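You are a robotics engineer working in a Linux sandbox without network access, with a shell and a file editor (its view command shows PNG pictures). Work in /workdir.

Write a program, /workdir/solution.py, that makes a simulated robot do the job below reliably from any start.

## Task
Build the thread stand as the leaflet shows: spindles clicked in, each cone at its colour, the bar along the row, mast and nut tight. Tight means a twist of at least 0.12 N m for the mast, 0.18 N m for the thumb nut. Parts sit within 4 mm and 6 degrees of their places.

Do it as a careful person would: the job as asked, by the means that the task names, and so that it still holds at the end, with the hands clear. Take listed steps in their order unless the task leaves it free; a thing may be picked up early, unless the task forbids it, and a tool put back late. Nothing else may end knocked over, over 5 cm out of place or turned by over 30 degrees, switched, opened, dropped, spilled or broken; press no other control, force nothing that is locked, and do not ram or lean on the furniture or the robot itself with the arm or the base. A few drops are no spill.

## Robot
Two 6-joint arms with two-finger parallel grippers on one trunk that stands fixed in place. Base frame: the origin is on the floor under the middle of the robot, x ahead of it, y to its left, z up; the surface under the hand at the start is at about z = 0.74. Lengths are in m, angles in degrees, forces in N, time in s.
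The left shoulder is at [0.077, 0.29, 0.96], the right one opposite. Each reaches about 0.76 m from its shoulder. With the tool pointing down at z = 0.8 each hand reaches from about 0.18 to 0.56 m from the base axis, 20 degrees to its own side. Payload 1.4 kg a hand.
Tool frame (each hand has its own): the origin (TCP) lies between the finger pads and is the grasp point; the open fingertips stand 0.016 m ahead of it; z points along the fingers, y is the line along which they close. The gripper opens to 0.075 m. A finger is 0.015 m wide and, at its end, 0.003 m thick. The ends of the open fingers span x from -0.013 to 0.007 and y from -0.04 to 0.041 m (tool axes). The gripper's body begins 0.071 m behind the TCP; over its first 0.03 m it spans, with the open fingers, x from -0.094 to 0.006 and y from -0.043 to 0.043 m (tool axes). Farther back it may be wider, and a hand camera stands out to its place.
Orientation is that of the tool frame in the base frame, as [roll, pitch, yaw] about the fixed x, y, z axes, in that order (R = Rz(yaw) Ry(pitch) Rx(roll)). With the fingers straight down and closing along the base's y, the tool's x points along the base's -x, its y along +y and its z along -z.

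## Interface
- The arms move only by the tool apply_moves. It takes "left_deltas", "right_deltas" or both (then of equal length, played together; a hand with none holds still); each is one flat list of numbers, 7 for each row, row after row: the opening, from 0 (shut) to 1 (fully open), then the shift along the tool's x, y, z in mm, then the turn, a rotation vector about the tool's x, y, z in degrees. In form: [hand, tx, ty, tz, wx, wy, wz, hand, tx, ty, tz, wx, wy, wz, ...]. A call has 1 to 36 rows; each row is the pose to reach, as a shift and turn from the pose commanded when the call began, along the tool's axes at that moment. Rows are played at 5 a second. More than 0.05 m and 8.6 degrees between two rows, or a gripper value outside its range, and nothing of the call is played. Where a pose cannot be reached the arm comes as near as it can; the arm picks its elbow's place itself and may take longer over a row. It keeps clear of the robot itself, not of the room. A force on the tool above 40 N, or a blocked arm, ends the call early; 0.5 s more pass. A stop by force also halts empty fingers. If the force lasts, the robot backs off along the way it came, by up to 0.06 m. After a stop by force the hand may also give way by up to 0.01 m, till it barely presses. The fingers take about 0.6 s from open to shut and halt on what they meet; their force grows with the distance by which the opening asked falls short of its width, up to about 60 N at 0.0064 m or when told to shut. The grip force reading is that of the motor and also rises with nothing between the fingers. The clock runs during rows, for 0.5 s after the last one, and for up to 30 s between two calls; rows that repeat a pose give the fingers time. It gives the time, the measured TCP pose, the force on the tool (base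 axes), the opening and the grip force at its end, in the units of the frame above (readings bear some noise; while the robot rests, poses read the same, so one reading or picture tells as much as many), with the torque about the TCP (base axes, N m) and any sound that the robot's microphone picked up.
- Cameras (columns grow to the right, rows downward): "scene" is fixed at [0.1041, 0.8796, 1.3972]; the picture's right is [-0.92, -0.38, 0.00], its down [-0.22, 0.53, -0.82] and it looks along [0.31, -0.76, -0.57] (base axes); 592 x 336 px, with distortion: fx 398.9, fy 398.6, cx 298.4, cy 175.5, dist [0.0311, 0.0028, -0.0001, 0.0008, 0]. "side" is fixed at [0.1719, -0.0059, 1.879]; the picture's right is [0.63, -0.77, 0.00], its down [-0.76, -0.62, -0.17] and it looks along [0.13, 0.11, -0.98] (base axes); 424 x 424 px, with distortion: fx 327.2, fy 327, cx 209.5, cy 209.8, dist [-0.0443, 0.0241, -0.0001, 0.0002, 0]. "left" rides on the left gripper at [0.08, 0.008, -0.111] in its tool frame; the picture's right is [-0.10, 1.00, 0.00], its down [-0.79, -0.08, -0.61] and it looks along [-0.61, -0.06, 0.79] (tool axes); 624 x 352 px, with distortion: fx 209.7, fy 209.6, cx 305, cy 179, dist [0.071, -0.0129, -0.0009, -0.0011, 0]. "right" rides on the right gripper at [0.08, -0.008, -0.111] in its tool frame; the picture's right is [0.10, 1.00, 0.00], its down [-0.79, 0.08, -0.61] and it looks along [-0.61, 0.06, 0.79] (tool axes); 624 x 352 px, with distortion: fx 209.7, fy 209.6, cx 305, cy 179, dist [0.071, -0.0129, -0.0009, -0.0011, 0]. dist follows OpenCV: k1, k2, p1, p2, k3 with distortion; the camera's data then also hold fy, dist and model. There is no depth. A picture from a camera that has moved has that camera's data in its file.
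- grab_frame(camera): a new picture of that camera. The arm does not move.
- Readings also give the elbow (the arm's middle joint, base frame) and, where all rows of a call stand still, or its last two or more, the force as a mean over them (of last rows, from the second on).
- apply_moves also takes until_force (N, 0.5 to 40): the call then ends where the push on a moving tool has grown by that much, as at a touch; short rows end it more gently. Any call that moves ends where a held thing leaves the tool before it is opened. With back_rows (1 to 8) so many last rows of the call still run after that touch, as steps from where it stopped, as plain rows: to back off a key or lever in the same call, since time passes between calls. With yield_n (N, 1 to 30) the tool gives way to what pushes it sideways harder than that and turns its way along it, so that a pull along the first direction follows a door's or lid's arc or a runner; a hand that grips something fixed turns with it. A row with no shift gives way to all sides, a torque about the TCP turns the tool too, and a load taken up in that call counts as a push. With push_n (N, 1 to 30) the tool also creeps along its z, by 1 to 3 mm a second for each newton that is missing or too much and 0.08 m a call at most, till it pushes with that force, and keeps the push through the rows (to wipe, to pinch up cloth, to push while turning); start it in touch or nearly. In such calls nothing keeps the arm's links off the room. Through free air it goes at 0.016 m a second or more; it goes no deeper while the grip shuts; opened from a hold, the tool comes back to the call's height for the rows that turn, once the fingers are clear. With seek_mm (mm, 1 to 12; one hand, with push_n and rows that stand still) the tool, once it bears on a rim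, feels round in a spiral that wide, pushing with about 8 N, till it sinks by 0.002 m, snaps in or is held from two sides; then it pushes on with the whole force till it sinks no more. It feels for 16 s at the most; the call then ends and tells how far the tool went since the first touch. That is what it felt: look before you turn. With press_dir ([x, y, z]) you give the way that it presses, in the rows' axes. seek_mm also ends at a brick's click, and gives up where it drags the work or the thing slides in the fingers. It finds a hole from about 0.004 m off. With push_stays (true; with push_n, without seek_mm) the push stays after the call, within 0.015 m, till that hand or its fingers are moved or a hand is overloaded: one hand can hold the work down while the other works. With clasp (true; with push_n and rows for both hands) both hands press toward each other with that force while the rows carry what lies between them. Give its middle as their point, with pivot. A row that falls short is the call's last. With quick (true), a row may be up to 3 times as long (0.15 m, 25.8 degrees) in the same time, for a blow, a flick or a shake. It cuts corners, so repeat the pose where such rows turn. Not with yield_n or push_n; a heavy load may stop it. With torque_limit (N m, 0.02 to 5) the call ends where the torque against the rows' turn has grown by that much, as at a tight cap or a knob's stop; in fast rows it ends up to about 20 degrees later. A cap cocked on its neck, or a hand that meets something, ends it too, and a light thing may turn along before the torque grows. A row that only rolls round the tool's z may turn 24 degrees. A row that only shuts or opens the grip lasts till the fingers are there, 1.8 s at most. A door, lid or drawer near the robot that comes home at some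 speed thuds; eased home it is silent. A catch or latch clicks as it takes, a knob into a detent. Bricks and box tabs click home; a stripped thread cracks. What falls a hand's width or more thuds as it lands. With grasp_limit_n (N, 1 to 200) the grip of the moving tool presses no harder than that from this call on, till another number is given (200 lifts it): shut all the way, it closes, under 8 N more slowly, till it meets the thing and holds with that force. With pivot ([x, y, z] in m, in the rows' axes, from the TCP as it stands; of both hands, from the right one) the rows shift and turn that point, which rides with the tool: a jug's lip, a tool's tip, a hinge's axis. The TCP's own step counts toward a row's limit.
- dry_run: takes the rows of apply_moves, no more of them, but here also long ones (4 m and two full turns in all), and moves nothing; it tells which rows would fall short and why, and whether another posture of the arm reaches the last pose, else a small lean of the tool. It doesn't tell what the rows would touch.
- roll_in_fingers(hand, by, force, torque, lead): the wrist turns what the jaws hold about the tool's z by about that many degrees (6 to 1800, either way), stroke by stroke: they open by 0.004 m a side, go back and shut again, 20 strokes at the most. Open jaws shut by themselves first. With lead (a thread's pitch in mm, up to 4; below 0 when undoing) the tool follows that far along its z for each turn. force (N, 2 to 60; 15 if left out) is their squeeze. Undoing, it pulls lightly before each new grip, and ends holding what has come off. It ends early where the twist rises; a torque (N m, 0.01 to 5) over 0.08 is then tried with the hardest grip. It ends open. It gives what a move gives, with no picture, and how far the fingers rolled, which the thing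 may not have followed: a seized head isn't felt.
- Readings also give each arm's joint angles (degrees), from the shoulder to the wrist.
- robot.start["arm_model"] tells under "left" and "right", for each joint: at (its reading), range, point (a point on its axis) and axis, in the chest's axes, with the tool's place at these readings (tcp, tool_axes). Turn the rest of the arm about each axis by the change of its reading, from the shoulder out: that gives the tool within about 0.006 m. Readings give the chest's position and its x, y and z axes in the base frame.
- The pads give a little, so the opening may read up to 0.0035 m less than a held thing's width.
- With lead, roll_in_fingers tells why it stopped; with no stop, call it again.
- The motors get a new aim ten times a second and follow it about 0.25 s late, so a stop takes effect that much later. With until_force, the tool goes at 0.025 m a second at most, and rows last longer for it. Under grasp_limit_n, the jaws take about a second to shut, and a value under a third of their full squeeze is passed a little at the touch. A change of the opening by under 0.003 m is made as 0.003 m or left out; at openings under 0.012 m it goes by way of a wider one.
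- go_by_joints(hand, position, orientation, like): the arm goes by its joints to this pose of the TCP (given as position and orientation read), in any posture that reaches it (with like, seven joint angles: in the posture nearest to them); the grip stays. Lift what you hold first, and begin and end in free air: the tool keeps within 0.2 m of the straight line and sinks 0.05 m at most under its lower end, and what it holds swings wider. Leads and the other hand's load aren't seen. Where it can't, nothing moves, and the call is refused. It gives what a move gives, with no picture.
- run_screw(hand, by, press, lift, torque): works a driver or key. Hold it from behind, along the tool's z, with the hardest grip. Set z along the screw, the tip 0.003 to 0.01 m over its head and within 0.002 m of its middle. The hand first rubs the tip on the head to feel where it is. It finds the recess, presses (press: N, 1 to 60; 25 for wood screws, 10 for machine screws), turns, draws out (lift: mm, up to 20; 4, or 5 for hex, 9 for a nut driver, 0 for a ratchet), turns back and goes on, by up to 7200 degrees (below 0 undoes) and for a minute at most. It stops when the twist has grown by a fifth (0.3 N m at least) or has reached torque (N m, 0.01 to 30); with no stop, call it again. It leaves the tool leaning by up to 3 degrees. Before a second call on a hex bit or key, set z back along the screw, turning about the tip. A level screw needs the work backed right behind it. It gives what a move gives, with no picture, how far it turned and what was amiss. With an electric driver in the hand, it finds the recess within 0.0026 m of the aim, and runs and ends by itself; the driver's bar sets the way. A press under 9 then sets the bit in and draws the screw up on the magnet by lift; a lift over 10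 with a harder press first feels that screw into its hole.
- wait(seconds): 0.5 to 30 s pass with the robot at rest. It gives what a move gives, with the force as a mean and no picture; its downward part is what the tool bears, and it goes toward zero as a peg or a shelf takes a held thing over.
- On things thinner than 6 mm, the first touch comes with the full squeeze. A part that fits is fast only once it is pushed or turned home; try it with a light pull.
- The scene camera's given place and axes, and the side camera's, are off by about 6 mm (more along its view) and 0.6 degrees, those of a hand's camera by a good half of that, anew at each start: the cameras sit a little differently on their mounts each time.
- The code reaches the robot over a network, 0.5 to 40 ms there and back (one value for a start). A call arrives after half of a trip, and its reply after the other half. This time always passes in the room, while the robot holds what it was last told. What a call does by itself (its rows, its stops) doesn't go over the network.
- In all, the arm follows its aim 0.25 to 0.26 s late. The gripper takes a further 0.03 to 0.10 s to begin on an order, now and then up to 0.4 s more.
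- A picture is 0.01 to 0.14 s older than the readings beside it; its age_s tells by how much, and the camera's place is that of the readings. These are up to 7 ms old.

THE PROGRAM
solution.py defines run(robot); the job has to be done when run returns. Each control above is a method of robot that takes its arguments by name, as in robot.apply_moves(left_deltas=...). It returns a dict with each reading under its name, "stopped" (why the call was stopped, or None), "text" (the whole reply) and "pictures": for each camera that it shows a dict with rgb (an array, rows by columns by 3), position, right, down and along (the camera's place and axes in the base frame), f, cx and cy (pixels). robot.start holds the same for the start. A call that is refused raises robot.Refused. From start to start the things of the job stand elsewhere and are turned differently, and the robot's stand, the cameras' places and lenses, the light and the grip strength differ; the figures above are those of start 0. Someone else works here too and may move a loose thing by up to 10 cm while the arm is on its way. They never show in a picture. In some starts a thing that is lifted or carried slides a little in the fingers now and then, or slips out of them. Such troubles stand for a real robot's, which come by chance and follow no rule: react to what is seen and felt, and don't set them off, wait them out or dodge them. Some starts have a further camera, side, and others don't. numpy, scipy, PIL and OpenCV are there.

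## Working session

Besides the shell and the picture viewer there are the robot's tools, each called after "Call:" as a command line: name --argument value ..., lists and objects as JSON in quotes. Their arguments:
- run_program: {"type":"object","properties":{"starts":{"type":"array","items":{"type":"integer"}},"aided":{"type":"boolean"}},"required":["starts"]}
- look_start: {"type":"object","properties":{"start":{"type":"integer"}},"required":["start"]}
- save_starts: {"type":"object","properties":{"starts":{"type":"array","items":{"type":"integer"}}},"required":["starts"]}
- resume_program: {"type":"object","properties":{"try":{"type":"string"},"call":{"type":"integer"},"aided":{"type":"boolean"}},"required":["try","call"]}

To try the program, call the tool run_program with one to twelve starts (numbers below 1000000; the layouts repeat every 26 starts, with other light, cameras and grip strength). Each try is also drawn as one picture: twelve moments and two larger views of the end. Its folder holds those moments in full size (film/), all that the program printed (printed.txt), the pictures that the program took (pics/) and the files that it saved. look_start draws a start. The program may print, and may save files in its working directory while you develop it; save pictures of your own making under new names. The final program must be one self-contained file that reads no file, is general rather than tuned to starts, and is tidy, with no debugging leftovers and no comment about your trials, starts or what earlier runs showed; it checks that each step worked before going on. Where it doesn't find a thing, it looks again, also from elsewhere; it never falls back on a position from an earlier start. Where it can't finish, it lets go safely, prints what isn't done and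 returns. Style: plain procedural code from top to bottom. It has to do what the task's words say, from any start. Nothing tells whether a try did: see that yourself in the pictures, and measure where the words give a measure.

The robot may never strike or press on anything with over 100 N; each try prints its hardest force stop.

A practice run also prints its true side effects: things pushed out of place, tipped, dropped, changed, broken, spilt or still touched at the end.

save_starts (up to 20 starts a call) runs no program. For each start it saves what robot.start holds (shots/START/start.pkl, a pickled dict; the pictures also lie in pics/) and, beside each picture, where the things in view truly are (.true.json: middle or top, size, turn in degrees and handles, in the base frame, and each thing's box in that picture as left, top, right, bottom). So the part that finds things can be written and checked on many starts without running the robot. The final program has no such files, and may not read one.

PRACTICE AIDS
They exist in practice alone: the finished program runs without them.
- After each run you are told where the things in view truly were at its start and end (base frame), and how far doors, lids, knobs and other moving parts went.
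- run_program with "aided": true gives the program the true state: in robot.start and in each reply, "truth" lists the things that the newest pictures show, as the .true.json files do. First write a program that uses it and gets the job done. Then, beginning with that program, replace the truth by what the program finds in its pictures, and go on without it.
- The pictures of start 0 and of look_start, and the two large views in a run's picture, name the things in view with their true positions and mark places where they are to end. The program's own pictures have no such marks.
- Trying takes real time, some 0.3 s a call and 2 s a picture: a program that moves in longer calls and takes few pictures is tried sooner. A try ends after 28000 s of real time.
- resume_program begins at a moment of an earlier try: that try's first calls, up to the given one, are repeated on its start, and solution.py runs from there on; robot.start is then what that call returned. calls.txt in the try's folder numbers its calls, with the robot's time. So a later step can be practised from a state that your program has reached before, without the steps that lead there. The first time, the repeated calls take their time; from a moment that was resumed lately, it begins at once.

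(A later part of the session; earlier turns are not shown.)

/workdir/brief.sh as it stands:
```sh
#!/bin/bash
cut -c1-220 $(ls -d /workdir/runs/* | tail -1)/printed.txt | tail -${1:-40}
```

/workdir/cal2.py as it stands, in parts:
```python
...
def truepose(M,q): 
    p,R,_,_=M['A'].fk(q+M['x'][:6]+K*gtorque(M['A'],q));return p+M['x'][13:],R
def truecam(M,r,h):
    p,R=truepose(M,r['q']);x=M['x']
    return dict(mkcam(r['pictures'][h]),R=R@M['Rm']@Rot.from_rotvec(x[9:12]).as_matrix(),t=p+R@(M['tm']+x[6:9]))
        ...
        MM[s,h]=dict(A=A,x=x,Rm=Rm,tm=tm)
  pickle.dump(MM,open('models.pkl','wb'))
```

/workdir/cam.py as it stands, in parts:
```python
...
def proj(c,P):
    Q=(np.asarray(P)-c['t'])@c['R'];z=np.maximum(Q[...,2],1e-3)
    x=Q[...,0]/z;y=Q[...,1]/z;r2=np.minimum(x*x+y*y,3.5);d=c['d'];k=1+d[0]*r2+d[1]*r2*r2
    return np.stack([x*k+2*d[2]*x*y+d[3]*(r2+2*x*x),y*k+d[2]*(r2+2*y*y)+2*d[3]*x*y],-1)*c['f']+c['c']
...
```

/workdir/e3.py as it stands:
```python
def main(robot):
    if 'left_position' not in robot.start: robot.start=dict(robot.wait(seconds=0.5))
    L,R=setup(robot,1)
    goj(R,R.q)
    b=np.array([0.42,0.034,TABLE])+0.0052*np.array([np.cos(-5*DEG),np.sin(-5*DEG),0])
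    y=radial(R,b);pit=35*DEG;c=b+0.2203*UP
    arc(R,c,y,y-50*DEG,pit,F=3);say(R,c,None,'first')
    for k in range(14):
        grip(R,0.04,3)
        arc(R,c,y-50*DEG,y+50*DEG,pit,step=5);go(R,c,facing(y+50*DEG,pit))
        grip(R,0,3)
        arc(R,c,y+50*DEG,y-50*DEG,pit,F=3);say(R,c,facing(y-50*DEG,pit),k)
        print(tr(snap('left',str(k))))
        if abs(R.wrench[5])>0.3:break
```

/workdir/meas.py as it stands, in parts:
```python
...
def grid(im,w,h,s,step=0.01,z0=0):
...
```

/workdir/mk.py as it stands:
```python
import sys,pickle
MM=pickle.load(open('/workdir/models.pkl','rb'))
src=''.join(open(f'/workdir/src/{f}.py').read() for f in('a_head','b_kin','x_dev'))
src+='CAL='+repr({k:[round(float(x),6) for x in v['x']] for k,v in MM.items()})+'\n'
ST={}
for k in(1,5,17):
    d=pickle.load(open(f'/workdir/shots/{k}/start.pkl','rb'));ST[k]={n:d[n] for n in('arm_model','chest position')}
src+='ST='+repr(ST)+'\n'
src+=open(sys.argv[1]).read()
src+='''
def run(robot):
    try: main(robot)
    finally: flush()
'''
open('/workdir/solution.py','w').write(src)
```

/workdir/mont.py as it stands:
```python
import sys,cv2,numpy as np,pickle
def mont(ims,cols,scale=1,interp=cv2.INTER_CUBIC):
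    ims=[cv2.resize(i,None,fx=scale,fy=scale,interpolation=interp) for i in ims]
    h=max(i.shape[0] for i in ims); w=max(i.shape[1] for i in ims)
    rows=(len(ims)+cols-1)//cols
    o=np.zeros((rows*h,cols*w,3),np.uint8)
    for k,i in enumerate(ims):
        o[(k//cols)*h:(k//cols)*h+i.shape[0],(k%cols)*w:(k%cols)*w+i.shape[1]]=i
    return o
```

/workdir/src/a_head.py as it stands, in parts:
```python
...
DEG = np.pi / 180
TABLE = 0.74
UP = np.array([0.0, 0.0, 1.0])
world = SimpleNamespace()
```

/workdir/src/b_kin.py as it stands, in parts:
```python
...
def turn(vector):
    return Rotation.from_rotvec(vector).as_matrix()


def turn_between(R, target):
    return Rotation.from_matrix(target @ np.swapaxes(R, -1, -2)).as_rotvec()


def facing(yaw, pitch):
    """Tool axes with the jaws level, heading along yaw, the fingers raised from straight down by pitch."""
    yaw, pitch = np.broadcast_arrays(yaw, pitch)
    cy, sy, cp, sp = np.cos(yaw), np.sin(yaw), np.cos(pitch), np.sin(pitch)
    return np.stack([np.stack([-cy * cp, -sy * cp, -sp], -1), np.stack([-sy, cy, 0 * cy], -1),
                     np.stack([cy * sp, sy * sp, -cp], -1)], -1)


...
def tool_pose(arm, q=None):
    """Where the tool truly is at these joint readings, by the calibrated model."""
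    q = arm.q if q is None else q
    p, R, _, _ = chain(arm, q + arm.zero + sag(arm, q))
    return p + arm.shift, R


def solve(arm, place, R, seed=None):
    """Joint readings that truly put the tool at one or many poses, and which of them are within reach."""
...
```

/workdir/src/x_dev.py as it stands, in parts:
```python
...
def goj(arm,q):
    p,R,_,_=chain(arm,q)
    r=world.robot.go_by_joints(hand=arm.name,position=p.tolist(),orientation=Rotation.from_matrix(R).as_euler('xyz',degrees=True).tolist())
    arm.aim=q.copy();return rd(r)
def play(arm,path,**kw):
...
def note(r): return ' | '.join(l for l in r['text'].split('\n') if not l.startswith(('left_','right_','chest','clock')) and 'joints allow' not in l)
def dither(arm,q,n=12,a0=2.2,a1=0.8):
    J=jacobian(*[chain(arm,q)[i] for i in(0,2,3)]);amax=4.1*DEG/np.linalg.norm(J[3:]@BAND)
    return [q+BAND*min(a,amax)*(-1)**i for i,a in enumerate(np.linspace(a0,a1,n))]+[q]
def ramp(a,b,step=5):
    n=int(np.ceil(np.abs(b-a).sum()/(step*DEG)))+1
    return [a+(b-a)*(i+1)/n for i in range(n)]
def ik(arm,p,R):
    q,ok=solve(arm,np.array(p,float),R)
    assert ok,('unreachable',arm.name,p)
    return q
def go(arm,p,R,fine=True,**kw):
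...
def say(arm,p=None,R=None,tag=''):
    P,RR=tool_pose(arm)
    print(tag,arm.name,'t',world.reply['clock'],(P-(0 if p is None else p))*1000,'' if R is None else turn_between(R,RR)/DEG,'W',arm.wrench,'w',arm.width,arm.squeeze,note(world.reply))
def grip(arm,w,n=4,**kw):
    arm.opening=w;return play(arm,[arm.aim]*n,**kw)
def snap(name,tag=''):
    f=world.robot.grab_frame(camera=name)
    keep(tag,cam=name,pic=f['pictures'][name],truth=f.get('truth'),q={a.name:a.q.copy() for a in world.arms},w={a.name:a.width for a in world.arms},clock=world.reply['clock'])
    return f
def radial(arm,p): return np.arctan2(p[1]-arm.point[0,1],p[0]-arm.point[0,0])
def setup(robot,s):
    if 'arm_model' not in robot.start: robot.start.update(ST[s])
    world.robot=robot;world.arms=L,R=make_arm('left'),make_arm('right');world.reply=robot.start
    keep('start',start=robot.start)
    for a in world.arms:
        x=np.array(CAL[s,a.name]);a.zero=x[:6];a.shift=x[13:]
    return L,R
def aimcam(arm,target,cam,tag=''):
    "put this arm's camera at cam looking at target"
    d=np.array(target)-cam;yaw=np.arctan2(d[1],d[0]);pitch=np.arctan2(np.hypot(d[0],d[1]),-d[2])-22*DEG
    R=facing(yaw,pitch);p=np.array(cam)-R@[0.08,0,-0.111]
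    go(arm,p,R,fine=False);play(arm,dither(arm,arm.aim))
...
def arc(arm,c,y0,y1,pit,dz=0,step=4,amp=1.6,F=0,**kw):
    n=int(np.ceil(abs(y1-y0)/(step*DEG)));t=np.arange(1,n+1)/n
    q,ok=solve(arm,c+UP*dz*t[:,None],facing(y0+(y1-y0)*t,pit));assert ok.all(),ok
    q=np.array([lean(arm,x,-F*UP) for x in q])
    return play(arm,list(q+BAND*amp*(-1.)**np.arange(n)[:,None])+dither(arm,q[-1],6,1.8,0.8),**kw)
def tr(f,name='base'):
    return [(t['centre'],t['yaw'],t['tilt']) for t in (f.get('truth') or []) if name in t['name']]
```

```bash
cd /workdir; ./brief.sh 100 | grep -v "^ right\|^\[" | head -8; cat > crop.py <<'E'
import sys,pickle,cv2,glob,numpy as np
from mont import mont
run=sorted(glob.glob(f'runs/{sys.argv[1]}*'))[0]
L=[(t,d) for t,d in pickle.load(open(run+'/log.pkl','rb')) if 'pic' in d]
x,y,w,h=eval(sys.argv[3]);ims=[]
for i in eval(sys.argv[2]):
    t,d=L[i];im=d['pic']['rgb'][...,::-1].copy()
    if d['cam'] in('left','right'): im=im[::-1,::-1].copy()
    im=cv2.resize(im[y:y+h,x:x+w],None,fx=float(sys.argv[5]),fy=float(sys.argv[5]),interpolation=cv2.INTER_CUBIC)
    cv2.putText(im,f"{i} {t}",(5,20),0,0.6,(0,0,255),2);ims.append(im)
cv2.imwrite('v/a.png',mont(ims,int(sys.argv[4])))
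E
python crop.py 014 "range(0,14,2)" "(300,230,32,44)" 7 8
```

```text
first right t 79.2 [ -4.93  -2.95 -17.82]  W [ 1.1   2.4  -0.1  -0.03  0.05 -0.02] w 0.075 0.0 
0 right t 111.7 [ 1.44 -0.29 -1.9 ] [-0.26 -0.3  -0.5 ] W [ 2.4   3.4   4.9  -0.02  0.11 -0.01] w 0.0208 58.8 
1 right t 141.7 [ 1.6  -0.41 -0.73] [-0.16 -0.33 -0.71] W [ 0.9   0.6   5.2   0.14  0.14 -0.05] w 0.0209 58.6 
2 right t 171.3 [ 1.34  0.01 -1.26] [-0.1  -0.27 -0.47] W [ 0.4   0.2   1.8  -0.04  0.11  0.03] w 0.0206 59.5 
3 right t 203.9 [ 1.43 -0.48 -3.18] [ 0.02  0.07 -0.71] W [ 1.4   1.4   2.6   0.02  0.08 -0.03] w 0.0209 59.1 
4 right t 236.7 [ 1.11 -0.36 -2.04] [-0.21 -0.   -0.72] W [ 1.3   1.    3.9   0.05  0.06 -0.01] w 0.0208 59.3 
5 right t 266.3 [ 1.51 -0.17 -0.42] [ 0.04 -0.08 -0.74] W [ 0.3  -0.2   2.6   0.1   0.05 -0.06] w 0.0209 59.2 
6 right t 296.3 [ 1.23 -0.18 -1.28] [-0.11 -0.02 -0.55] W [0.7  0.6  4.   0.02 0.13 0.02] w 0.0206 59.4 
```

View /workdir/v/a.png

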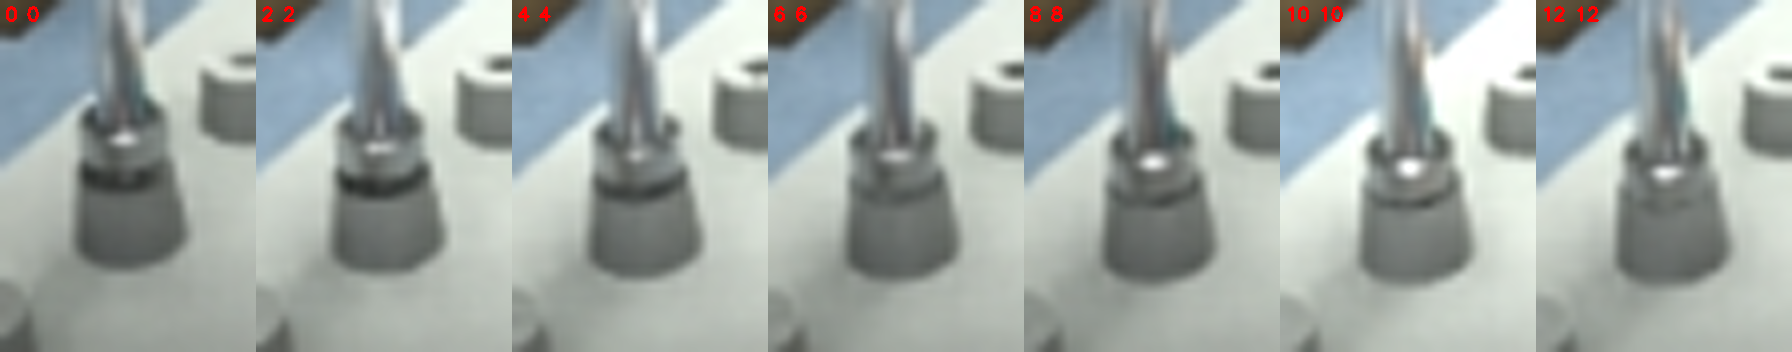

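```bash
cd /workdir; python - <<'E'
s=open('e3.py').read()
s=s.replace("    arc(R,c,y,y-50*DEG,pit,F=3);say(R,c,None,'first')\n","    c=c-0.005*UP\n").replace("range(14)","range(7)").replace("go(R,c,facing(y+50*DEG,pit))","pass")
s=s.replace("""        arc(R,c,y+50*DEG,y-50*DEG,pit,F=3);say(R,c,facing(y-50*DEG,pit),k)
        print(tr(snap('left',str(k))))
        if abs(R.wrench[5])>0.3:break""","""        for a in range(50,-50,-20):
            arc(R,c,y+a*DEG,y+(a-20)*DEG,pit,F=3);say(R,c,facing(y+(a-20)*DEG,pit),k)
            if abs(R.wrench[5])>0.4:break
        print(tr(snap('left',str(k))))
        if abs(R.wrench[5])>0.4:break""")
open('e3.py','w').write(s)
E
python mk.py e3.py; tail -2 runs/014_start1/calls.txt
```

```text
175 514.5 s apply_moves
176 514.6 s grab_frame
```

Call:
resume_program --try "014_start1" --call 148 --aided true

```text
start 1: the program ran to its end; ended at 562 s after 47 calls; force stops 0; side effects: ts mast is still touched; picture: runs/015_start1/film.png
truly, at the start (base frame, m): thread stand base middle [0.42, 0.034, 0.755], turned -95.0 degrees; cone dish middle [0.612, -0.39, 0.747], turned -3.0 degrees; cone adapter middle [0.49, 0.332, 0.761], turned 42.0 degrees; yellow thread cone middle [0.413, 0.294, 0.796], turned -100.0 degrees; cone dish middle [0.452, -0.289, 0.747], turned 85.0 degrees; cone adapter middle [0.559, 0.234, 0.761], turned 79.0 degrees; orange thread cone middle [0.3, 0.273, 0.796], turned -170.0 degrees; cone dish middle [0.292, -0.207, 0.747], turned -73.0 degrees; cone adapter middle [0.571, 0.159, 0.761], turned -15.0 degrees; teal thread cone middle [0.453, 0.437, 0.796], turned -162.0 degrees; cone dish middle [0.296, -0.322, 0.747], turned -163.0 degrees; cone adapter middle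 [0.537, -0.014, 0.761], turned -90.0 degrees; purple thread cone middle [0.317, 0.444, 0.796], turned -152.0 degrees; thread guide bar middle [0.294, 0.025, 0.758], turned -78.0 degrees; spindle middle [0.545, -0.088, 0.799], turned -88.0 degrees; spindle middle [0.547, -0.133, 0.799], turned -88.0 degrees
truly, at the end (base frame, m): thread stand base middle [0.421, 0.034, 0.755], turned -95.0 degrees; cone dish middle [0.612, -0.39, 0.747], turned -3.0 degrees; cone adapter middle [0.49, 0.332, 0.761], turned 42.0 degrees; yellow thread cone middle [0.413, 0.294, 0.796], turned -100.0 degrees; cone dish middle [0.452, -0.289, 0.747], turned 85.0 degrees; cone adapter middle [0.559, 0.234, 0.761], turned 79.0 degrees; orange thread cone middle [0.3, 0.273, 0.796], turned -170.0 degrees; cone dish middle [0.292, -0.207, 0.747], turned -73.0 degrees; cone adapter middle [0.571, 0.159, 0.761], turned -15.0 degrees; teal thread cone middle [0.453, 0.437, 0.796], turned -162.0 degrees; cone dish middle [0.296, -0.322, 0.747], turned -163.0 degrees; cone adapter middle [0.537, -0.014, 0.761], turned -90.0 degrees; purple thread cone middle [0.317, 0.444, 0.796], turned -152.0 degrees; thread guide bar middle [0.294, 0.025, 0.758], turned -78.0 degrees; spindle middle [0.545, -0.088, 0.799], turned -88.0 degrees; spindle middle [0.547, -0.133, 0.799], turned -88.0 degrees
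0 right t 449.2 [-0.07  0.85  3.42] [0.91 0.3  0.6 ] W [ 0.   -1.2   5.5  -0.05  0.15  0.  ] w 0.0208 59.3 
0 right t 452.6 [-0.08  0.63  3.09] [ 0.47  0.3  -0.09] W [ 1.6  -0.9   5.    0.02  0.19  0.05] w 0.0208 59.0 
0 right t 456.1 [0.2  0.07 2.99] [ 0.59 -0.06  0.7 ] W [ 0.3  -0.1   4.1  -0.09  0.09  0.02] w 0.0208 59.3 
0 right t 459.5 [ 1.73 -0.92  3.5 ] [ 0.19 -0.19 -0.56] W [ 0.9   0.9   7.1   0.04  0.13 -0.05] w 0.0208 58.8 
0 right t 462.6 [1.01 0.09 3.27] [ 0.19 -0.48  0.95] W [-0.7   0.2   3.4  -0.17  0.1   0.03] w 0.0208 58.9 
[([0.421, 0.034, 0.755], -95.0, 0)]
1 right t 477.5 [0.19 1.86 3.99] [1.21 0.25 0.81] W [ 0.5  -1.    4.2  -0.04  0.16  0.09] w 0.0209 59.2 
1 right t 480.9 [0.62 1.15 3.67] [ 0.81  0.02 -0.08] W [-0.8  -0.5   3.4  -0.07  0.13  0.02] w 0.0209 59.2 
1 right t 484.4 [0.97 0.65 3.61] [ 0.7  -0.39  0.56] W [-0.2  -0.3   3.6  -0.03  0.11  0.04] w 0.0208 59.1 
1 right t 487.8 [ 2.34 -0.18  4.01] [ 0.37 -0.38 -0.54] W [-0.2   0.7   4.9   0.1   0.04 -0.03] w 0.0208 59.0 
1 right t 490.9 [ 2.39 -0.65  3.81] [ 0.31 -0.84  0.7 ] W [-0.1  -1.4   1.2  -0.21  0.1   0.06] w 0.0208 58.4 
[([0.421, 0.034, 0.755], -95.0, 0)]
2 right t 505.7 [0.28 1.74 4.61] [0.98 0.08 0.83] W [ 0.9  -0.2   5.1  -0.04  0.07  0.02] w 0.0206 59.0 
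2 right t 509.0 [0.64 0.87 4.4 ] [ 0.61  0.01 -0.01] W [ 0.7  -0.2   5.9   0.03  0.14 -0.03] w 0.0208 58.8 
2 right t 512.6 [1.34 0.19 4.55] [ 0.83 -0.56  0.59] W [-0.5   0.    4.2  -0.03  0.    0.07] w 0.0206 59.4 
2 right t 515.9 [ 2.1  -0.26  4.71] [ 0.34 -0.52 -0.27] W [ 2.2   0.3   6.1  -0.11  0.09  0.  ] w 0.0206 59.6 
2 right t 519.1 [ 1.85 -0.42  4.74] [ 0.37 -0.68  0.6 ] W [-0.4  -0.9   2.8  -0.13  0.1   0.01] w 0.0206 58.8 
[([0.421, 0.034, 0.755], -95.0, 0)]
3 right t 533.9 [-0.09  1.41  3.24] [ 0.91 -0.01  1.51] W [ 2.2   0.3   6.   -0.07  0.22  0.18] w 0.0209 59.4 
3 right t 537.2 [0.66 0.9  2.64] [ 0.18 -0.45  1.63] W [ 0.4   0.4   5.   -0.07  0.13  0.22] w 0.0208 58.8 
3 right t 540.8 [0.11 0.17 2.29] [ 0.36 -0.2   1.59] W [ 0.9  -0.2   3.    0.06  0.15  0.19] w 0.0208 58.9 
3 right t 544.1 [ 0.72 -0.34  2.65] [-0.21  0.06  1.03] W [ 0.7  -0.3   5.7   0.11  0.16  0.23] w 0.0208 58.8 
3 right t 547.3 [ 1.06 -0.14  2.54] [-0.01 -0.24  2.25] W [-0.7  -2.5   0.6   0.01  0.01  0.37] w 0.0209 58.9 
[([0.421, 0.034, 0.755], -95.0, 0)]
4 right t 562.1 [-0.36 -0.09  4.81] [ 0.95 -0.18  2.42] W [ 1.7  -1.    5.9  -0.01  0.26  0.43] w 0.0208 59.6 
[([0.421, 0.034, 0.755], -95.0, 0)]
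```

```bash
cd /workdir; ./brief.sh 60
```

```text
0 right t 449.2 [-0.07  0.85  3.42] [0.91 0.3  0.6 ] W [ 0.   -1.2   5.5  -0.05  0.15  0.  ] w 0.0208 59.3 
0 right t 452.6 [-0.08  0.63  3.09] [ 0.47  0.3  -0.09] W [ 1.6  -0.9   5.    0.02  0.19  0.05] w 0.0208 59.0 
0 right t 456.1 [0.2  0.07 2.99] [ 0.59 -0.06  0.7 ] W [ 0.3  -0.1   4.1  -0.09  0.09  0.02] w 0.0208 59.3 
0 right t 459.5 [ 1.73 -0.92  3.5 ] [ 0.19 -0.19 -0.56] W [ 0.9   0.9   7.1   0.04  0.13 -0.05] w 0.0208 58.8 
0 right t 462.6 [1.01 0.09 3.27] [ 0.19 -0.48  0.95] W [-0.7   0.2   3.4  -0.17  0.1   0.03] w 0.0208 58.9 
[([0.421, 0.034, 0.755], -95.0, 0)]
1 right t 477.5 [0.19 1.86 3.99] [1.21 0.25 0.81] W [ 0.5  -1.    4.2  -0.04  0.16  0.09] w 0.0209 59.2 
1 right t 480.9 [0.62 1.15 3.67] [ 0.81  0.02 -0.08] W [-0.8  -0.5   3.4  -0.07  0.13  0.02] w 0.0209 59.2 
1 right t 484.4 [0.97 0.65 3.61] [ 0.7  -0.39  0.56] W [-0.2  -0.3   3.6  -0.03  0.11  0.04] w 0.0208 59.1 
1 right t 487.8 [ 2.34 -0.18  4.01] [ 0.37 -0.38 -0.54] W [-0.2   0.7   4.9   0.1   0.04 -0.03] w 0.0208 59.0 
1 right t 490.9 [ 2.39 -0.65  3.81] [ 0.31 -0.84  0.7 ] W [-0.1  -1.4   1.2  -0.21  0.1   0.06] w 0.0208 58.4 
[([0.421, 0.034, 0.755], -95.0, 0)]
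2 right t 505.7 [0.28 1.74 4.61] [0.98 0.08 0.83] W [ 0.9  -0.2   5.1  -0.04  0.07  0.02] w 0.0206 59.0 
2 right t 509.0 [0.64 0.87 4.4 ] [ 0.61  0.01 -0.01] W [ 0.7  -0.2   5.9   0.03  0.14 -0.03] w 0.0208 58.8 
2 right t 512.6 [1.34 0.19 4.55] [ 0.83 -0.56  0.59] W [-0.5   0.    4.2  -0.03  0.    0.07] w 0.0206 59.4 
2 right t 515.9 [ 2.1  -0.26  4.71] [ 0.34 -0.52 -0.27] W [ 2.2   0.3   6.1  -0.11  0.09  0.  ] w 0.0206 59.6 
2 right t 519.1 [ 1.85 -0.42  4.74] [ 0.37 -0.68  0.6 ] W [-0.4  -0.9   2.8  -0.13  0.1   0.01] w 0.0206 58.8 
[([0.421, 0.034, 0.755], -95.0, 0)]
3 right t 533.9 [-0.09  1.41  3.24] [ 0.91 -0.01  1.51] W [ 2.2   0.3   6.   -0.07  0.22  0.18] w 0.0209 59.4 
3 right t 537.2 [0.66 0.9  2.64] [ 0.18 -0.45  1.63] W [ 0.4   0.4   5.   -0.07  0.13  0.22] w 0.0208 58.8 
3 right t 540.8 [0.11 0.17 2.29] [ 0.36 -0.2   1.59] W [ 0.9  -0.2   3.    0.06  0.15  0.19] w 0.0208 58.9 
3 right t 544.1 [ 0.72 -0.34  2.65] [-0.21  0.06  1.03] W [ 0.7  -0.3   5.7   0.11  0.16  0.23] w 0.0208 58.8 
3 right t 547.3 [ 1.06 -0.14  2.54] [-0.01 -0.24  2.25] W [-0.7  -2.5   0.6   0.01  0.01  0.37] w 0.0209 58.9 
[([0.421, 0.034, 0.755], -95.0, 0)]
4 right t 562.1 [-0.36 -0.09  4.81] [ 0.95 -0.18  2.42] W [ 1.7  -1.    5.9  -0.01  0.26  0.43] w 0.0208 59.6 
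[([0.421, 0.034, 0.755], -95.0, 0)]
```

```bash
cd /workdir; cat > e3.py <<'E'
def main(robot):
    if 'left_position' not in robot.start: robot.start=dict(robot.wait(seconds=0.5))
    L,R=setup(robot,1)
    goj(R,R.q);R.opening=0
    b=np.array([0.42,0.034,TABLE])+0.0052*np.array([np.cos(-5*DEG),np.sin(-5*DEG),0])
    y=radial(R,b);pit=35*DEG;c=b+0.2153*UP
    def step(a,a2):
        arc(R,c,y+a*DEG,y+a2*DEG,pit,F=3);e=turn_between(facing(y+a2*DEG,pit),tool_pose(R)[1])/DEG
        f=snap('left',str(a))
        print(a2,'lag %.2f'%e[2],'Mz',R.wrench[5],'F',R.wrench[:3],R.width,note(world.reply),tr(f))
    for a in range(30,-50,-10): step(a,a-10)
    grip(R,0.04,3);arc(R,c,y-50*DEG,y+50*DEG,pit,step=5);grip(R,0,3)
    for a in range(50,-50,-10): step(a,a-10)
    for a in range(-50,50,10): step(a,a+10)
E
python mk.py e3.py; tail -1 runs/015_start1/calls.txt
```

```text
195 562.1 s grab_frame
```

Call:
resume_program --try "015_start1" --call 195 --aided true

```text
start 1: the program ran to its end; ended at 651 s after 61 calls; force stops 0; side effects: ts mast is still touched; picture: runs/016_start1/film.png
truly, at the start (base frame, m): thread stand base middle [0.42, 0.034, 0.755], turned -95.0 degrees; cone dish middle [0.612, -0.39, 0.747], turned -3.0 degrees; cone adapter middle [0.49, 0.332, 0.761], turned 42.0 degrees; yellow thread cone middle [0.413, 0.294, 0.796], turned -100.0 degrees; cone dish middle [0.452, -0.289, 0.747], turned 85.0 degrees; cone adapter middle [0.559, 0.234, 0.761], turned 79.0 degrees; orange thread cone middle [0.3, 0.273, 0.796], turned -170.0 degrees; cone dish middle [0.292, -0.207, 0.747], turned -73.0 degrees; cone adapter middle [0.571, 0.159, 0.761], turned -15.0 degrees; teal thread cone middle [0.453, 0.437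, 0.796], turned -162.0 degrees; cone dish middle [0.296, -0.322, 0.747], turned -163.0 degrees; cone adapter middle [0.537, -0.014, 0.761], turned -90.0 degrees; purple thread cone middle [0.317, 0.444, 0.796], turned -152.0 degrees; thread guide bar middle [0.294, 0.025, 0.758], turned -78.0 degrees; spindle middle [0.545, -0.088, 0.799], turned -88.0 degrees; spindle middle [0.547, -0.133, 0.799], turned -88.0 degrees
truly, at the end (base frame, m): thread stand base middle [0.421, 0.034, 0.755], turned -95.0 degrees; cone dish middle [0.612, -0.39, 0.747], turned -3.0 degrees; cone adapter middle [0.49, 0.332, 0.761], turned 42.0 degrees; yellow thread cone middle [0.413, 0.294, 0.796], turned -100.0 degrees; cone dish middle [0.452, -0.289, 0.747], turned 85.0 degrees; cone adapter middle [0.559, 0.234, 0.761], turned 79.0 degrees; orange thread cone middle [0.3, 0.273, 0.796], turned -170.0 degrees; cone dish middle [0.292, -0.207, 0.747], turned -73.0 degrees; cone adapter middle [0.571, 0.159, 0.761], turned -15.0 degrees; teal thread cone middle [0.453, 0.437, 0.796], turned -162.0 degrees; cone dish middle [0.296, -0.322, 0.747], turned -163.0 degrees; cone adapter middle [0.537, -0.014, 0.761], turned -90.0 degrees; purple thread cone middle [0.317, 0.444, 0.796], turned -152.0 degrees; thread guide bar middle [0.294, 0.025, 0.758], turned -78.0 degrees; spindle middle [0.545, -0.088, 0.799], turned -88.0 degrees; spindle middle [0.547, -0.133, 0.799], turned -88.0 degrees
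20 lag 2.31 Mz 0.4 F [ 1.7 -0.2  7.3] 0.0209  [([0.421, 0.034, 0.755], -95.0, 0)]
10 lag 1.43 Mz 0.26 F [1.6 0.3 5.5] 0.0208  [([0.421, 0.034, 0.755], -95.0, 0)]
0 lag 3.18 Mz 0.53 F [ 2.  -1.8  5.9] 0.0209  [([0.421, 0.034, 0.755], -95.0, 0)]
-10 lag 1.13 Mz 0.18 F [ 1.2 -0.1  6.8] 0.0208  [([0.421, 0.034, 0.755], -95.0, 0)]
-20 lag 3.18 Mz 0.54 F [ 0.6 -2.1  5.3] 0.0209  [([0.421, 0.034, 0.755], -95.0, 0)]
-30 lag 1.57 Mz 0.26 F [ 0.6 -1.5  4.5] 0.0208  [([0.421, 0.034, 0.755], -95.0, 0)]
-40 lag 2.33 Mz 0.45 F [ 0.2 -0.4  4.3] 0.0208  [([0.421, 0.034, 0.755], -95.0, 0)]
-50 lag 1.68 Mz 0.34 F [ 0.4 -1.3  3.6] 0.021  [([0.421, 0.034, 0.755], -95.0, 0)]
40 lag 1.62 Mz 0.33 F [2.8 0.8 5.8] 0.021  [([0.421, 0.034, 0.755], -95.0, 0)]
30 lag 1.68 Mz 0.33 F [2.2 0.4 6.3] 0.0206  [([0.421, 0.034, 0.755], -95.0, 0)]
20 lag 2.47 Mz 0.38 F [1.6 0.2 6.2] 0.0209  [([0.421, 0.034, 0.755], -95.0, 0)]
10 lag 1.42 Mz 0.21 F [ 0.8 -0.8  5. ] 0.0208  [([0.421, 0.034, 0.755], -95.0, 0)]
0 lag 3.14 Mz 0.49 F [ 1.6 -0.4  5.3] 0.0209  [([0.421, 0.034, 0.755], -95.0, 0)]
-10 lag 1.17 Mz 0.14 F [-0.4 -0.4  2.7] 0.0208  [([0.421, 0.034, 0.755], -95.0, 0)]
-20 lag 3.22 Mz 0.51 F [ 2.2 -0.2  4.2] 0.0209  [([0.421, 0.034, 0.755], -95.0, 0)]
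-30 lag 1.49 Mz 0.25 F [ 0.5 -2.1  3.7] 0.0208  [([0.421, 0.034, 0.755], -95.0, 0)]
-40 lag 2.37 Mz 0.45 F [0.8 0.6 4.1] 0.0208  [([0.421, 0.034, 0.755], -95.0, 0)]
-50 lag 2.09 Mz 0.4 F [-0.5 -1.5  3.9] 0.021  [([0.421, 0.034, 0.755], -95.0, 0)]
-40 lag -2.09 Mz -0.2 F [0.7 0.3 4.9] 0.021  [([0.421, 0.034, 0.755], -95.0, 0)]
-30 lag -2.03 Mz -0.14 F [-0.2  0.9  5. ] 0.021  [([0.421, 0.034, 0.755], -95.0, 0)]
-20 lag -1.33 Mz -0.08 F [-0.4 -0.9  5.3] 0.0209  [([0.421, 0.034, 0.755], -95.0, 0)]
-10 lag -1.02 Mz -0.03 F [0.8 0.5 3.7] 0.0209  [([0.421, 0.034, 0.755], -95.0, 0)]
0 lag -1.15 Mz -0.07 F [ 0.3 -1.2  4.2] 0.0209  [([0.421, 0.034, 0.755], -95.0, 0)]
10 lag -1.17 Mz -0.06 F [-0.9 -1.5  4.6] 0.0209  [([0.421, 0.034, 0.755], -95.0, 0)]
20 lag -1.04 Mz -0.06 F [ 0.3 -1.   2.5] 0.0209  [([0.421, 0.034, 0.755], -95.0, 0)]
30 lag -1.08 Mz -0.04 F [1.6 0.8 5.9] 0.0209  [([0.421, 0.034, 0.755], -95.0, 0)]
40 lag -1.30 Mz -0.07 F [1.  1.5 4.6] 0.0209  [([0.421, 0.034, 0.755], -95.0, 0)]
50 lag -1.48 Mz -0.07 F [ 0.2 -1.8  1.6] 0.0209  [([0.421, 0.034, 0.755], -95.0, 0)]
```

```bash
cd /workdir; cat >> src/x_dev.py <<'E'
def gq(arm,q):
    play(arm,ramp(arm.aim,q,9)+dither(arm,q,8))
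E
cat > e4.py <<'E'
def main(robot):
    L,R=setup(robot,17)
    goj(R,R.q);goj(L,L.q)
    c=np.array([0.42,-0.15,1.03])
    gq(R,ik(R,[0.3,-0.55,1.0],facing(-40*DEG,30*DEG)))
    aimcam(L,c,np.array([0.40,0.20,1.15]));snap('left','bg')
    n=0
    for w in(0.02,0.06):
      R.opening=w
      for yaw,pit,rolls in[(0,80,range(-105,106,30)),(50,80,range(105,-106,-52)),(80,60,(-90,0,90)),(40,20,(90,45,0,-45,-90)),(0,30,(-60,0,60)),(-30,100,(90,0,-90))]:
        for ro in rolls:
            Rt=facing(yaw*DEG,pit*DEG)@turn([0,0,ro*DEG]);p=c-Rt@[-0.02,0,-0.06]
            q,ok=solve(R,p,Rt)
            if not ok: print('skip',yaw,pit,ro);continue
            gq(R,q)
            if 'reach' in world.reply['text']: goj(R,R.q)
            snap('left',str((yaw,pit,ro)))
E
python mk.py e4.py
```

```text
(no output)
```

Call:
run_program --starts '[17]'

```text
start 17: the program crashed; ended at 6 s after 3 calls; force stops 0; side effects: none; picture: runs/017_start17/film.png
truly, at the start (base frame, m): thread stand base middle [0.434, 0.022, 0.755], turned -86.0 degrees; cone dish middle [0.315, -0.271, 0.747], turned 116.0 degrees; cone adapter middle [0.603, 0.09, 0.761], turned 36.0 degrees; yellow thread cone middle [0.526, 0.287, 0.796], turned -15.0 degrees; cone dish middle [0.306, -0.436, 0.747], turned -79.0 degrees; cone adapter middle [0.545, 0.183, 0.761], turned 108.0 degrees; orange thread cone middle [0.339, 0.275, 0.796], turned 122.0 degrees; cone dish middle [0.424, -0.284, 0.747], turned 169.0 degrees; cone adapter middle [0.625, 0.272, 0.761], turned -158.0 degrees; teal thread cone middle [0.495, 0.417, 0.796], turned -128.0 degrees; cone dish middle [0.424, -0.431, 0.747], turned -172.0 degrees; cone adapter middle [0.624, 0.009, 0.761],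 turned -79.0 degrees; purple thread cone middle [0.405, 0.39, 0.796], turned 90.0 degrees; thread guide bar middle [0.318, 0.059, 0.758], turned -100.0 degrees; spindle middle [0.544, -0.111, 0.799], turned -86.0 degrees; spindle middle [0.547, -0.156, 0.799], turned -86.0 degrees
truly, at the end (base frame, m): thread stand base middle [0.434, 0.022, 0.755], turned -86.0 degrees; cone dish middle [0.315, -0.271, 0.747], turned 116.0 degrees; cone adapter middle [0.603, 0.09, 0.761], turned 36.0 degrees; yellow thread cone middle [0.526, 0.287, 0.796], turned -15.0 degrees; cone dish middle [0.306, -0.436, 0.747], turned -79.0 degrees; cone adapter middle [0.545, 0.183, 0.761], turned 108.0 degrees; orange thread cone middle [0.339, 0.275, 0.796], turned 122.0 degrees; cone dish middle [0.424, -0.284, 0.747], turned 169.0 degrees; cone adapter middle [0.625, 0.272, 0.761], turned -158.0 degrees; teal thread cone middle [0.495, 0.417, 0.796], turned -128.0 degrees; cone dish middle [0.424, -0.431, 0.747], turned -172.0 degrees; cone adapter middle [0.624, 0.009, 0.761], turned -79.0 degrees; purple thread cone middle [0.405, 0.39, 0.796], turned 90.0 degrees; thread guide bar middle [0.318, 0.059, 0.758], turned -100.0 degrees; spindle middle [0.544, -0.111, 0.799], turned -86.0 degrees; spindle middle [0.547, -0.156, 0.799], turned -86.0 degrees
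Traceback (most recent call last):
  File "solution.py", line 266, in run
    try: main(robot)
         ~~~~^^^^^^^
  File "solution.py", line 252, in main
    aimcam(L,c,np.array([0.40,0.20,1.15]));snap('left','bg')
    ~~~~~~^^^^^^^^^^^^^^^^^^^^^^^^^^^^^^^^
  File "solution.py", line 225, in aimcam
    go(arm,p,R,fine=False);play(arm,dither(arm,arm.aim))
    ~~^^^^^^^^^^^^^^^^^^^^
  File "solution.py", line 195, in go
    q=ik(arm,p,R)
  File "solution.py", line 192, in ik
    assert ok,('unreachable',arm.name,p)
           ^^
AssertionError: ('unreachable', 'left', array([0.41, 0.06, 1.14]))
```

```bash
cd /workdir; python crop.py 017 "range(0,28)" "(180,120,280,232)" 7 0.95
```

```text
Traceback (most recent call last):
  File "/workdir/crop.py", line 7, in <module>
    t,d=L[i];im=d['pic']['rgb'][...,::-1].copy()
        ~^^^
IndexError: list index out of range
```

View /workdir/v/a.png

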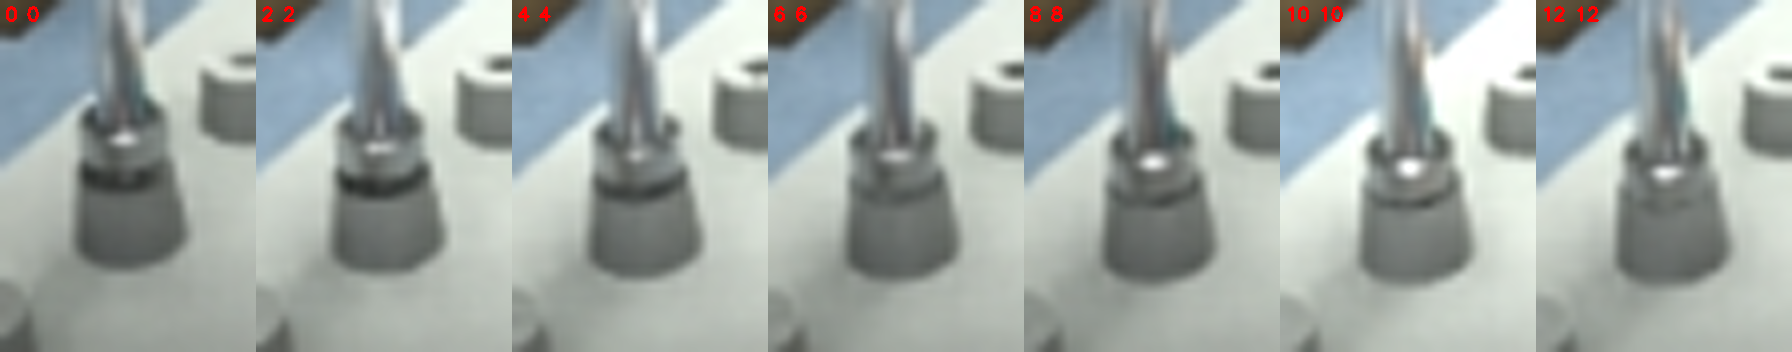

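```bash
cd /workdir; python - <<'E'
s=open('e4.py').read()
s=s.replace("    aimcam(L,c,np.array([0.40,0.20,1.15]));snap('left','bg')\n","""    for az in(-75,-65,-55,-45,-35):
        d=np.array([np.cos(az*DEG),np.sin(az*DEG),0]);Rt=facing(az*DEG,50*DEG);p=c-0.33*d+0.12*UP-Rt@[0.08,0,-0.111]
        q,ok=solve(L,p,Rt)
        if ok:break
    print(az,ok);gq(L,q);snap('left','bg')
""").replace("[0.42,-0.15,1.03]","[0.45,-0.15,1.03]")
open('e4.py','w').write(s)
E
python mk.py e4.py; python -c "
import pickle,time,numpy as np,types
exec(open('solution.py').read())
rb=types.SimpleNamespace(start=pickle.load(open('shots/17/start.pkl','rb')))
L,R=setup(rb,17);c=np.array([0.45,-0.15,1.03])
for az in(-75,-65,-55,-45,-35):
        d=np.array([np.cos(az*DEG),np.sin(az*DEG),0]);Rt=facing(az*DEG,50*DEG);p=c-0.33*d+0.12*UP-Rt@[0.08,0,-0.111]
        print(az,solve(L,p,Rt))
"
```

```text
-75 (array([ 0.49,  0.31,  0.97,  1.22,  0.99, -0.57]), array(True))
-65 (array([ 0.6 ,  0.13,  1.22,  1.03,  1.18, -0.33]), array(True))
-55 (array([ 0.75,  0.03,  1.34,  0.94,  1.43, -0.1 ]), array(True))
-45 (array([0.92, 0.02, 1.35, 0.93, 1.69, 0.12]), array(True))
-35 (array([1.07, 0.09, 1.27, 0.99, 1.94, 0.35]), array(True))
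```

Call:
run_program --starts '[17]'

```text
start 17: the program ran to its end; ended at 221 s after 99 calls; force stops 0; side effects: none; picture: runs/018_start17/film.png
truly, at the start (base frame, m): thread stand base middle [0.434, 0.022, 0.755], turned -86.0 degrees; cone dish middle [0.315, -0.271, 0.747], turned 116.0 degrees; cone adapter middle [0.603, 0.09, 0.761], turned 36.0 degrees; yellow thread cone middle [0.526, 0.287, 0.796], turned -15.0 degrees; cone dish middle [0.306, -0.436, 0.747], turned -79.0 degrees; cone adapter middle [0.545, 0.183, 0.761], turned 108.0 degrees; orange thread cone middle [0.339, 0.275, 0.796], turned 122.0 degrees; cone dish middle [0.424, -0.284, 0.747], turned 169.0 degrees; cone adapter middle [0.625, 0.272, 0.761], turned -158.0 degrees; teal thread cone middle [0.495, 0.417, 0.796], turned -128.0 degrees; cone dish middle [0.424, -0.431, 0.747], turned -172.0 degrees; cone adapter middle [0.624, 0.009, 0.761], turned -79.0 degrees; purple thread cone middle [0.405, 0.39, 0.796], turned 90.0 degrees; thread guide bar middle [0.318, 0.059, 0.758], turned -100.0 degrees; spindle middle [0.544, -0.111, 0.799], turned -86.0 degrees; spindle middle [0.547, -0.156, 0.799], turned -86.0 degrees
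truly, at the end (base frame, m): thread stand base middle [0.434, 0.022, 0.755], turned -86.0 degrees; cone dish middle [0.315, -0.271, 0.747], turned 116.0 degrees; cone adapter middle [0.603, 0.09, 0.761], turned 36.0 degrees; yellow thread cone middle [0.526, 0.287, 0.796], turned -15.0 degrees; cone dish middle [0.306, -0.436, 0.747], turned -79.0 degrees; cone adapter middle [0.545, 0.183, 0.761], turned 108.0 degrees; orange thread cone middle [0.339, 0.275, 0.796], turned 122.0 degrees; cone dish middle [0.424, -0.284, 0.747], turned 169.0 degrees; cone adapter middle [0.625, 0.272, 0.761], turned -158.0 degrees; teal thread cone middle [0.495, 0.417, 0.796], turned -128.0 degrees; cone dish middle [0.424, -0.431, 0.747], turned -172.0 degrees; cone adapter middle [0.624, 0.009, 0.761], turned -79.0 degrees; purple thread cone middle [0.405, 0.39, 0.796], turned 90.0 degrees; thread guide bar middle [0.318, 0.059, 0.758], turned -100.0 degrees; spindle middle [0.544, -0.111, 0.799], turned -86.0 degrees; spindle middle [0.547, -0.156, 0.799], turned -86.0 degrees
-75 True
skip 80 60 -90
skip -30 100 90
skip -30 100 0
skip -30 100 -90
skip 80 60 -90
skip -30 100 90
skip -30 100 0
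skip -30 100 -90
```

```bash
cd /workdir; python crop.py 018 "range(0,24)" "(170,110,300,242)" 6 1
```

```text
(no output)
```

View /workdir/v/a.png

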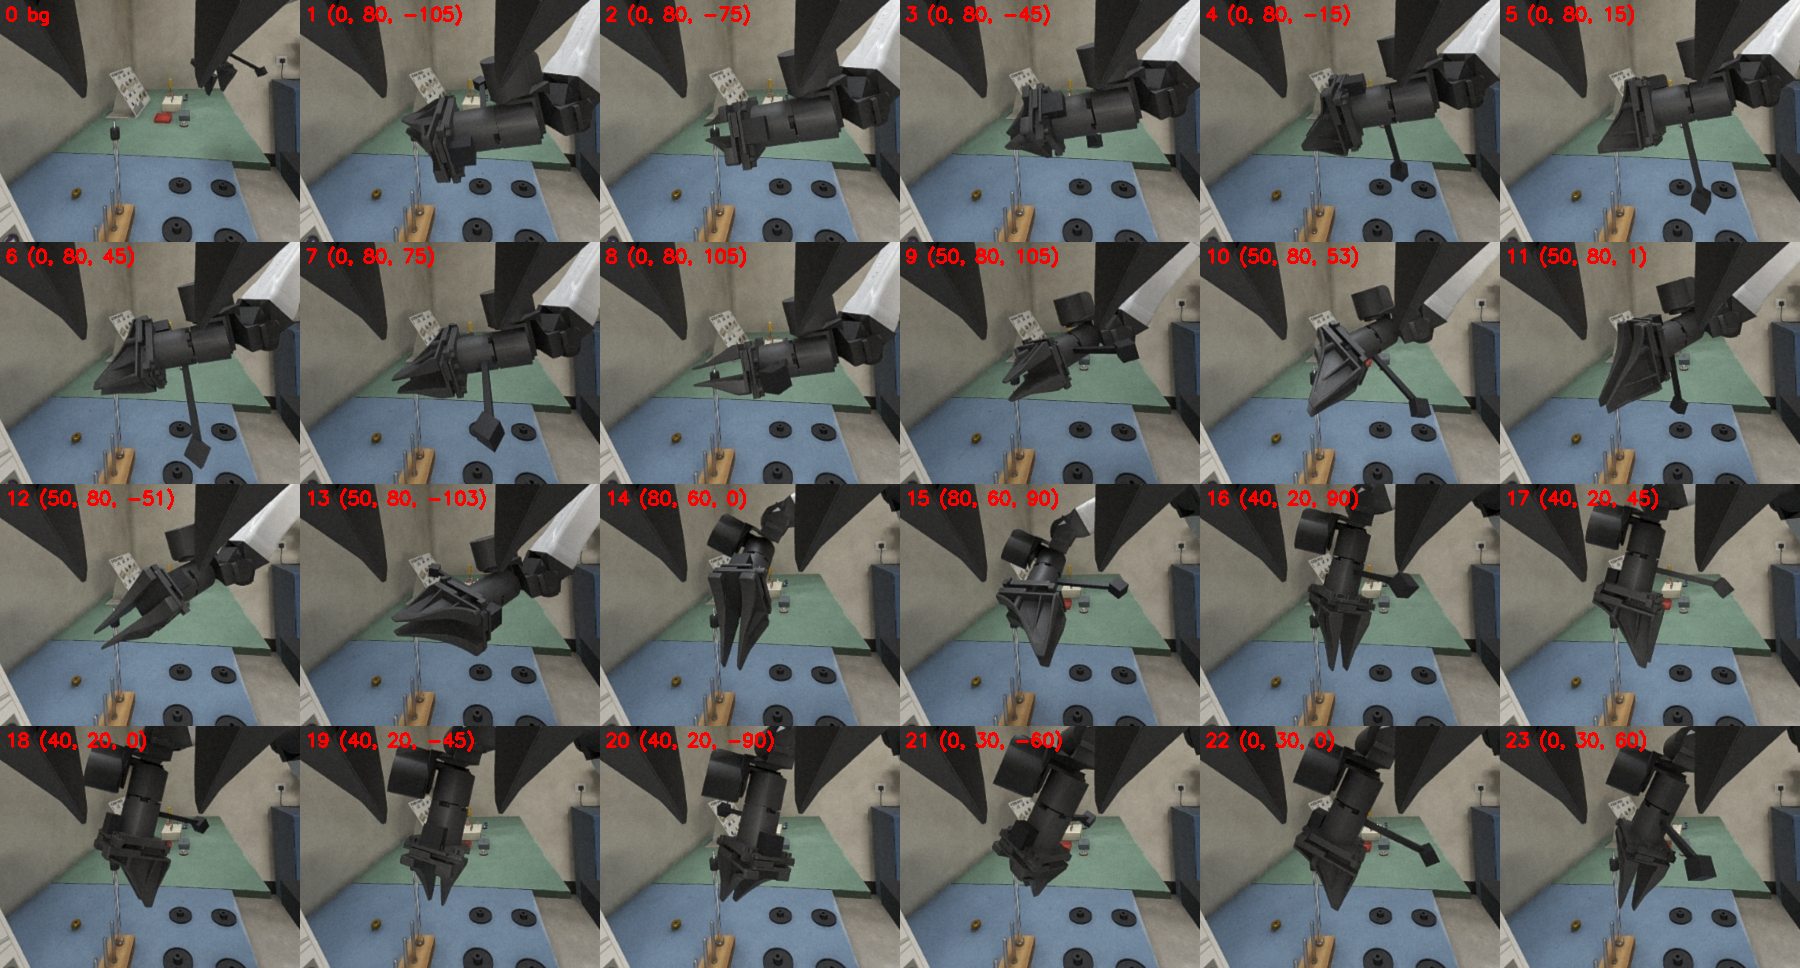

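```bash
cd /workdir; export OMP_NUM_THREADS=1 OPENBLAS_NUM_THREADS=1; cat > carve.py <<'E'
from cal2 import *
from scipy.optimize import minimize
import matplotlib; matplotlib.use('Agg'); import matplotlib.pyplot as plt
MM=pickle.load(open('models.pkl','rb'))
L=[d for t,d in pickle.load(open('runs/018_start17/log.pkl','rb')) if 'pic' in d]
V=[]
for d in L[1:]:
    c=truecam(MM[17,'left'],dict(q=d['q']['left'],pictures={'left':d['pic']}),'left');p,R=truepose(MM[17,'right'],d['q']['right'])
    im=d['pic']['rgb'].astype(float);m=((im.max(2)-im.min(2)<13)&(im.max(2)<105))|(im.max(2)<55)
    m=cv2.morphologyEx(m.astype('u1'),cv2.MORPH_CLOSE,np.ones((2,2),'u1'),anchor=(0,0)) if 0 else m.astype('u1')
    V.append((c,p,R,m.astype('f4'),d['w']['right']))
def carve(G,Vs,x):
    miss=np.zeros(len(G))
    for c,p,R,m,w in Vs:
        uv=proj(c,G@R.T+p+x).astype('f4');miss+=1-ndimage.map_coordinates(m,uv.T[::-1],order=1,cval=1)
    return miss
G=np.mgrid[-0.12:0.02:0.004,-0.07:0.07:0.004,-0.15:0.025:0.004].reshape(3,-1).T
A=[v for v in V if v[4]<0.04];B=[v for v in V if v[4]>0.04]
G=G[carve(G,A,np.zeros(3))<6]
x=minimize(lambda x:-np.exp(-carve(G,A,x/1000)).sum(),np.zeros(3),method='Nelder-Mead',options=dict(initial_simplex=np.r_[np.zeros((1,3)),np.eye(3)*3],maxfev=70)).x/1000;print(x)
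g=np.mgrid[-130:104:2,-90:91:2,-230:26:2];G=g.reshape(3,-1).T/1000
fig,ax=plt.subplots(2,5,figsize=(20,11))
for k,Vs in enumerate((A,B)):
    O=(carve(G,Vs,x)<1.3).reshape(g.shape[1:]);np.save(f'hull{k}.npy',O)
    Y=np.where(O,np.abs(g[1]),-5).max(1)
    im=ax[k,0].imshow(Y.T,extent=(-131,103,25,-231),cmap='nipy_spectral',vmin=-5,vmax=80);plt.colorbar(im,ax=ax[k,0])
    ax[k,1].imshow(O.any(0).T,extent=(-91,91,25,-231))
    for j,z in enumerate((-30,-56,-76)): ax[k,2+j].imshow(O[:,:,(z+230)//2].T,extent=(-131,103,91,-91));ax[k,2+j].set_title(z)
    for a in ax[k]: a.grid(alpha=.4)
    for z in list(range(20,-112,-6))+[-130,-150,-170,-190]:
        s=O[:,:,(z+230)//2]&(g[0][:,:,0]<30);xs=g[0][:,:,0][s];ys=g[1][:,:,0][s]
        if len(xs):print(k,z,xs.min(),xs.max(),ys.min(),ys.max())
plt.tight_layout();plt.savefig('v/a.png',dpi=90)
E
python carve.py | pr -2 -t -w 70
```

```text
Traceback (most recent call last):
  File "/workdir/carve.py", line 3, in <module>
    import matplotlib; matplotlib.use('Agg'); import matplotlib.pyplot as plt
    ^^^^^^^^^^^^^^^^^
ModuleNotFoundError: No module named 'matplotlib'
```

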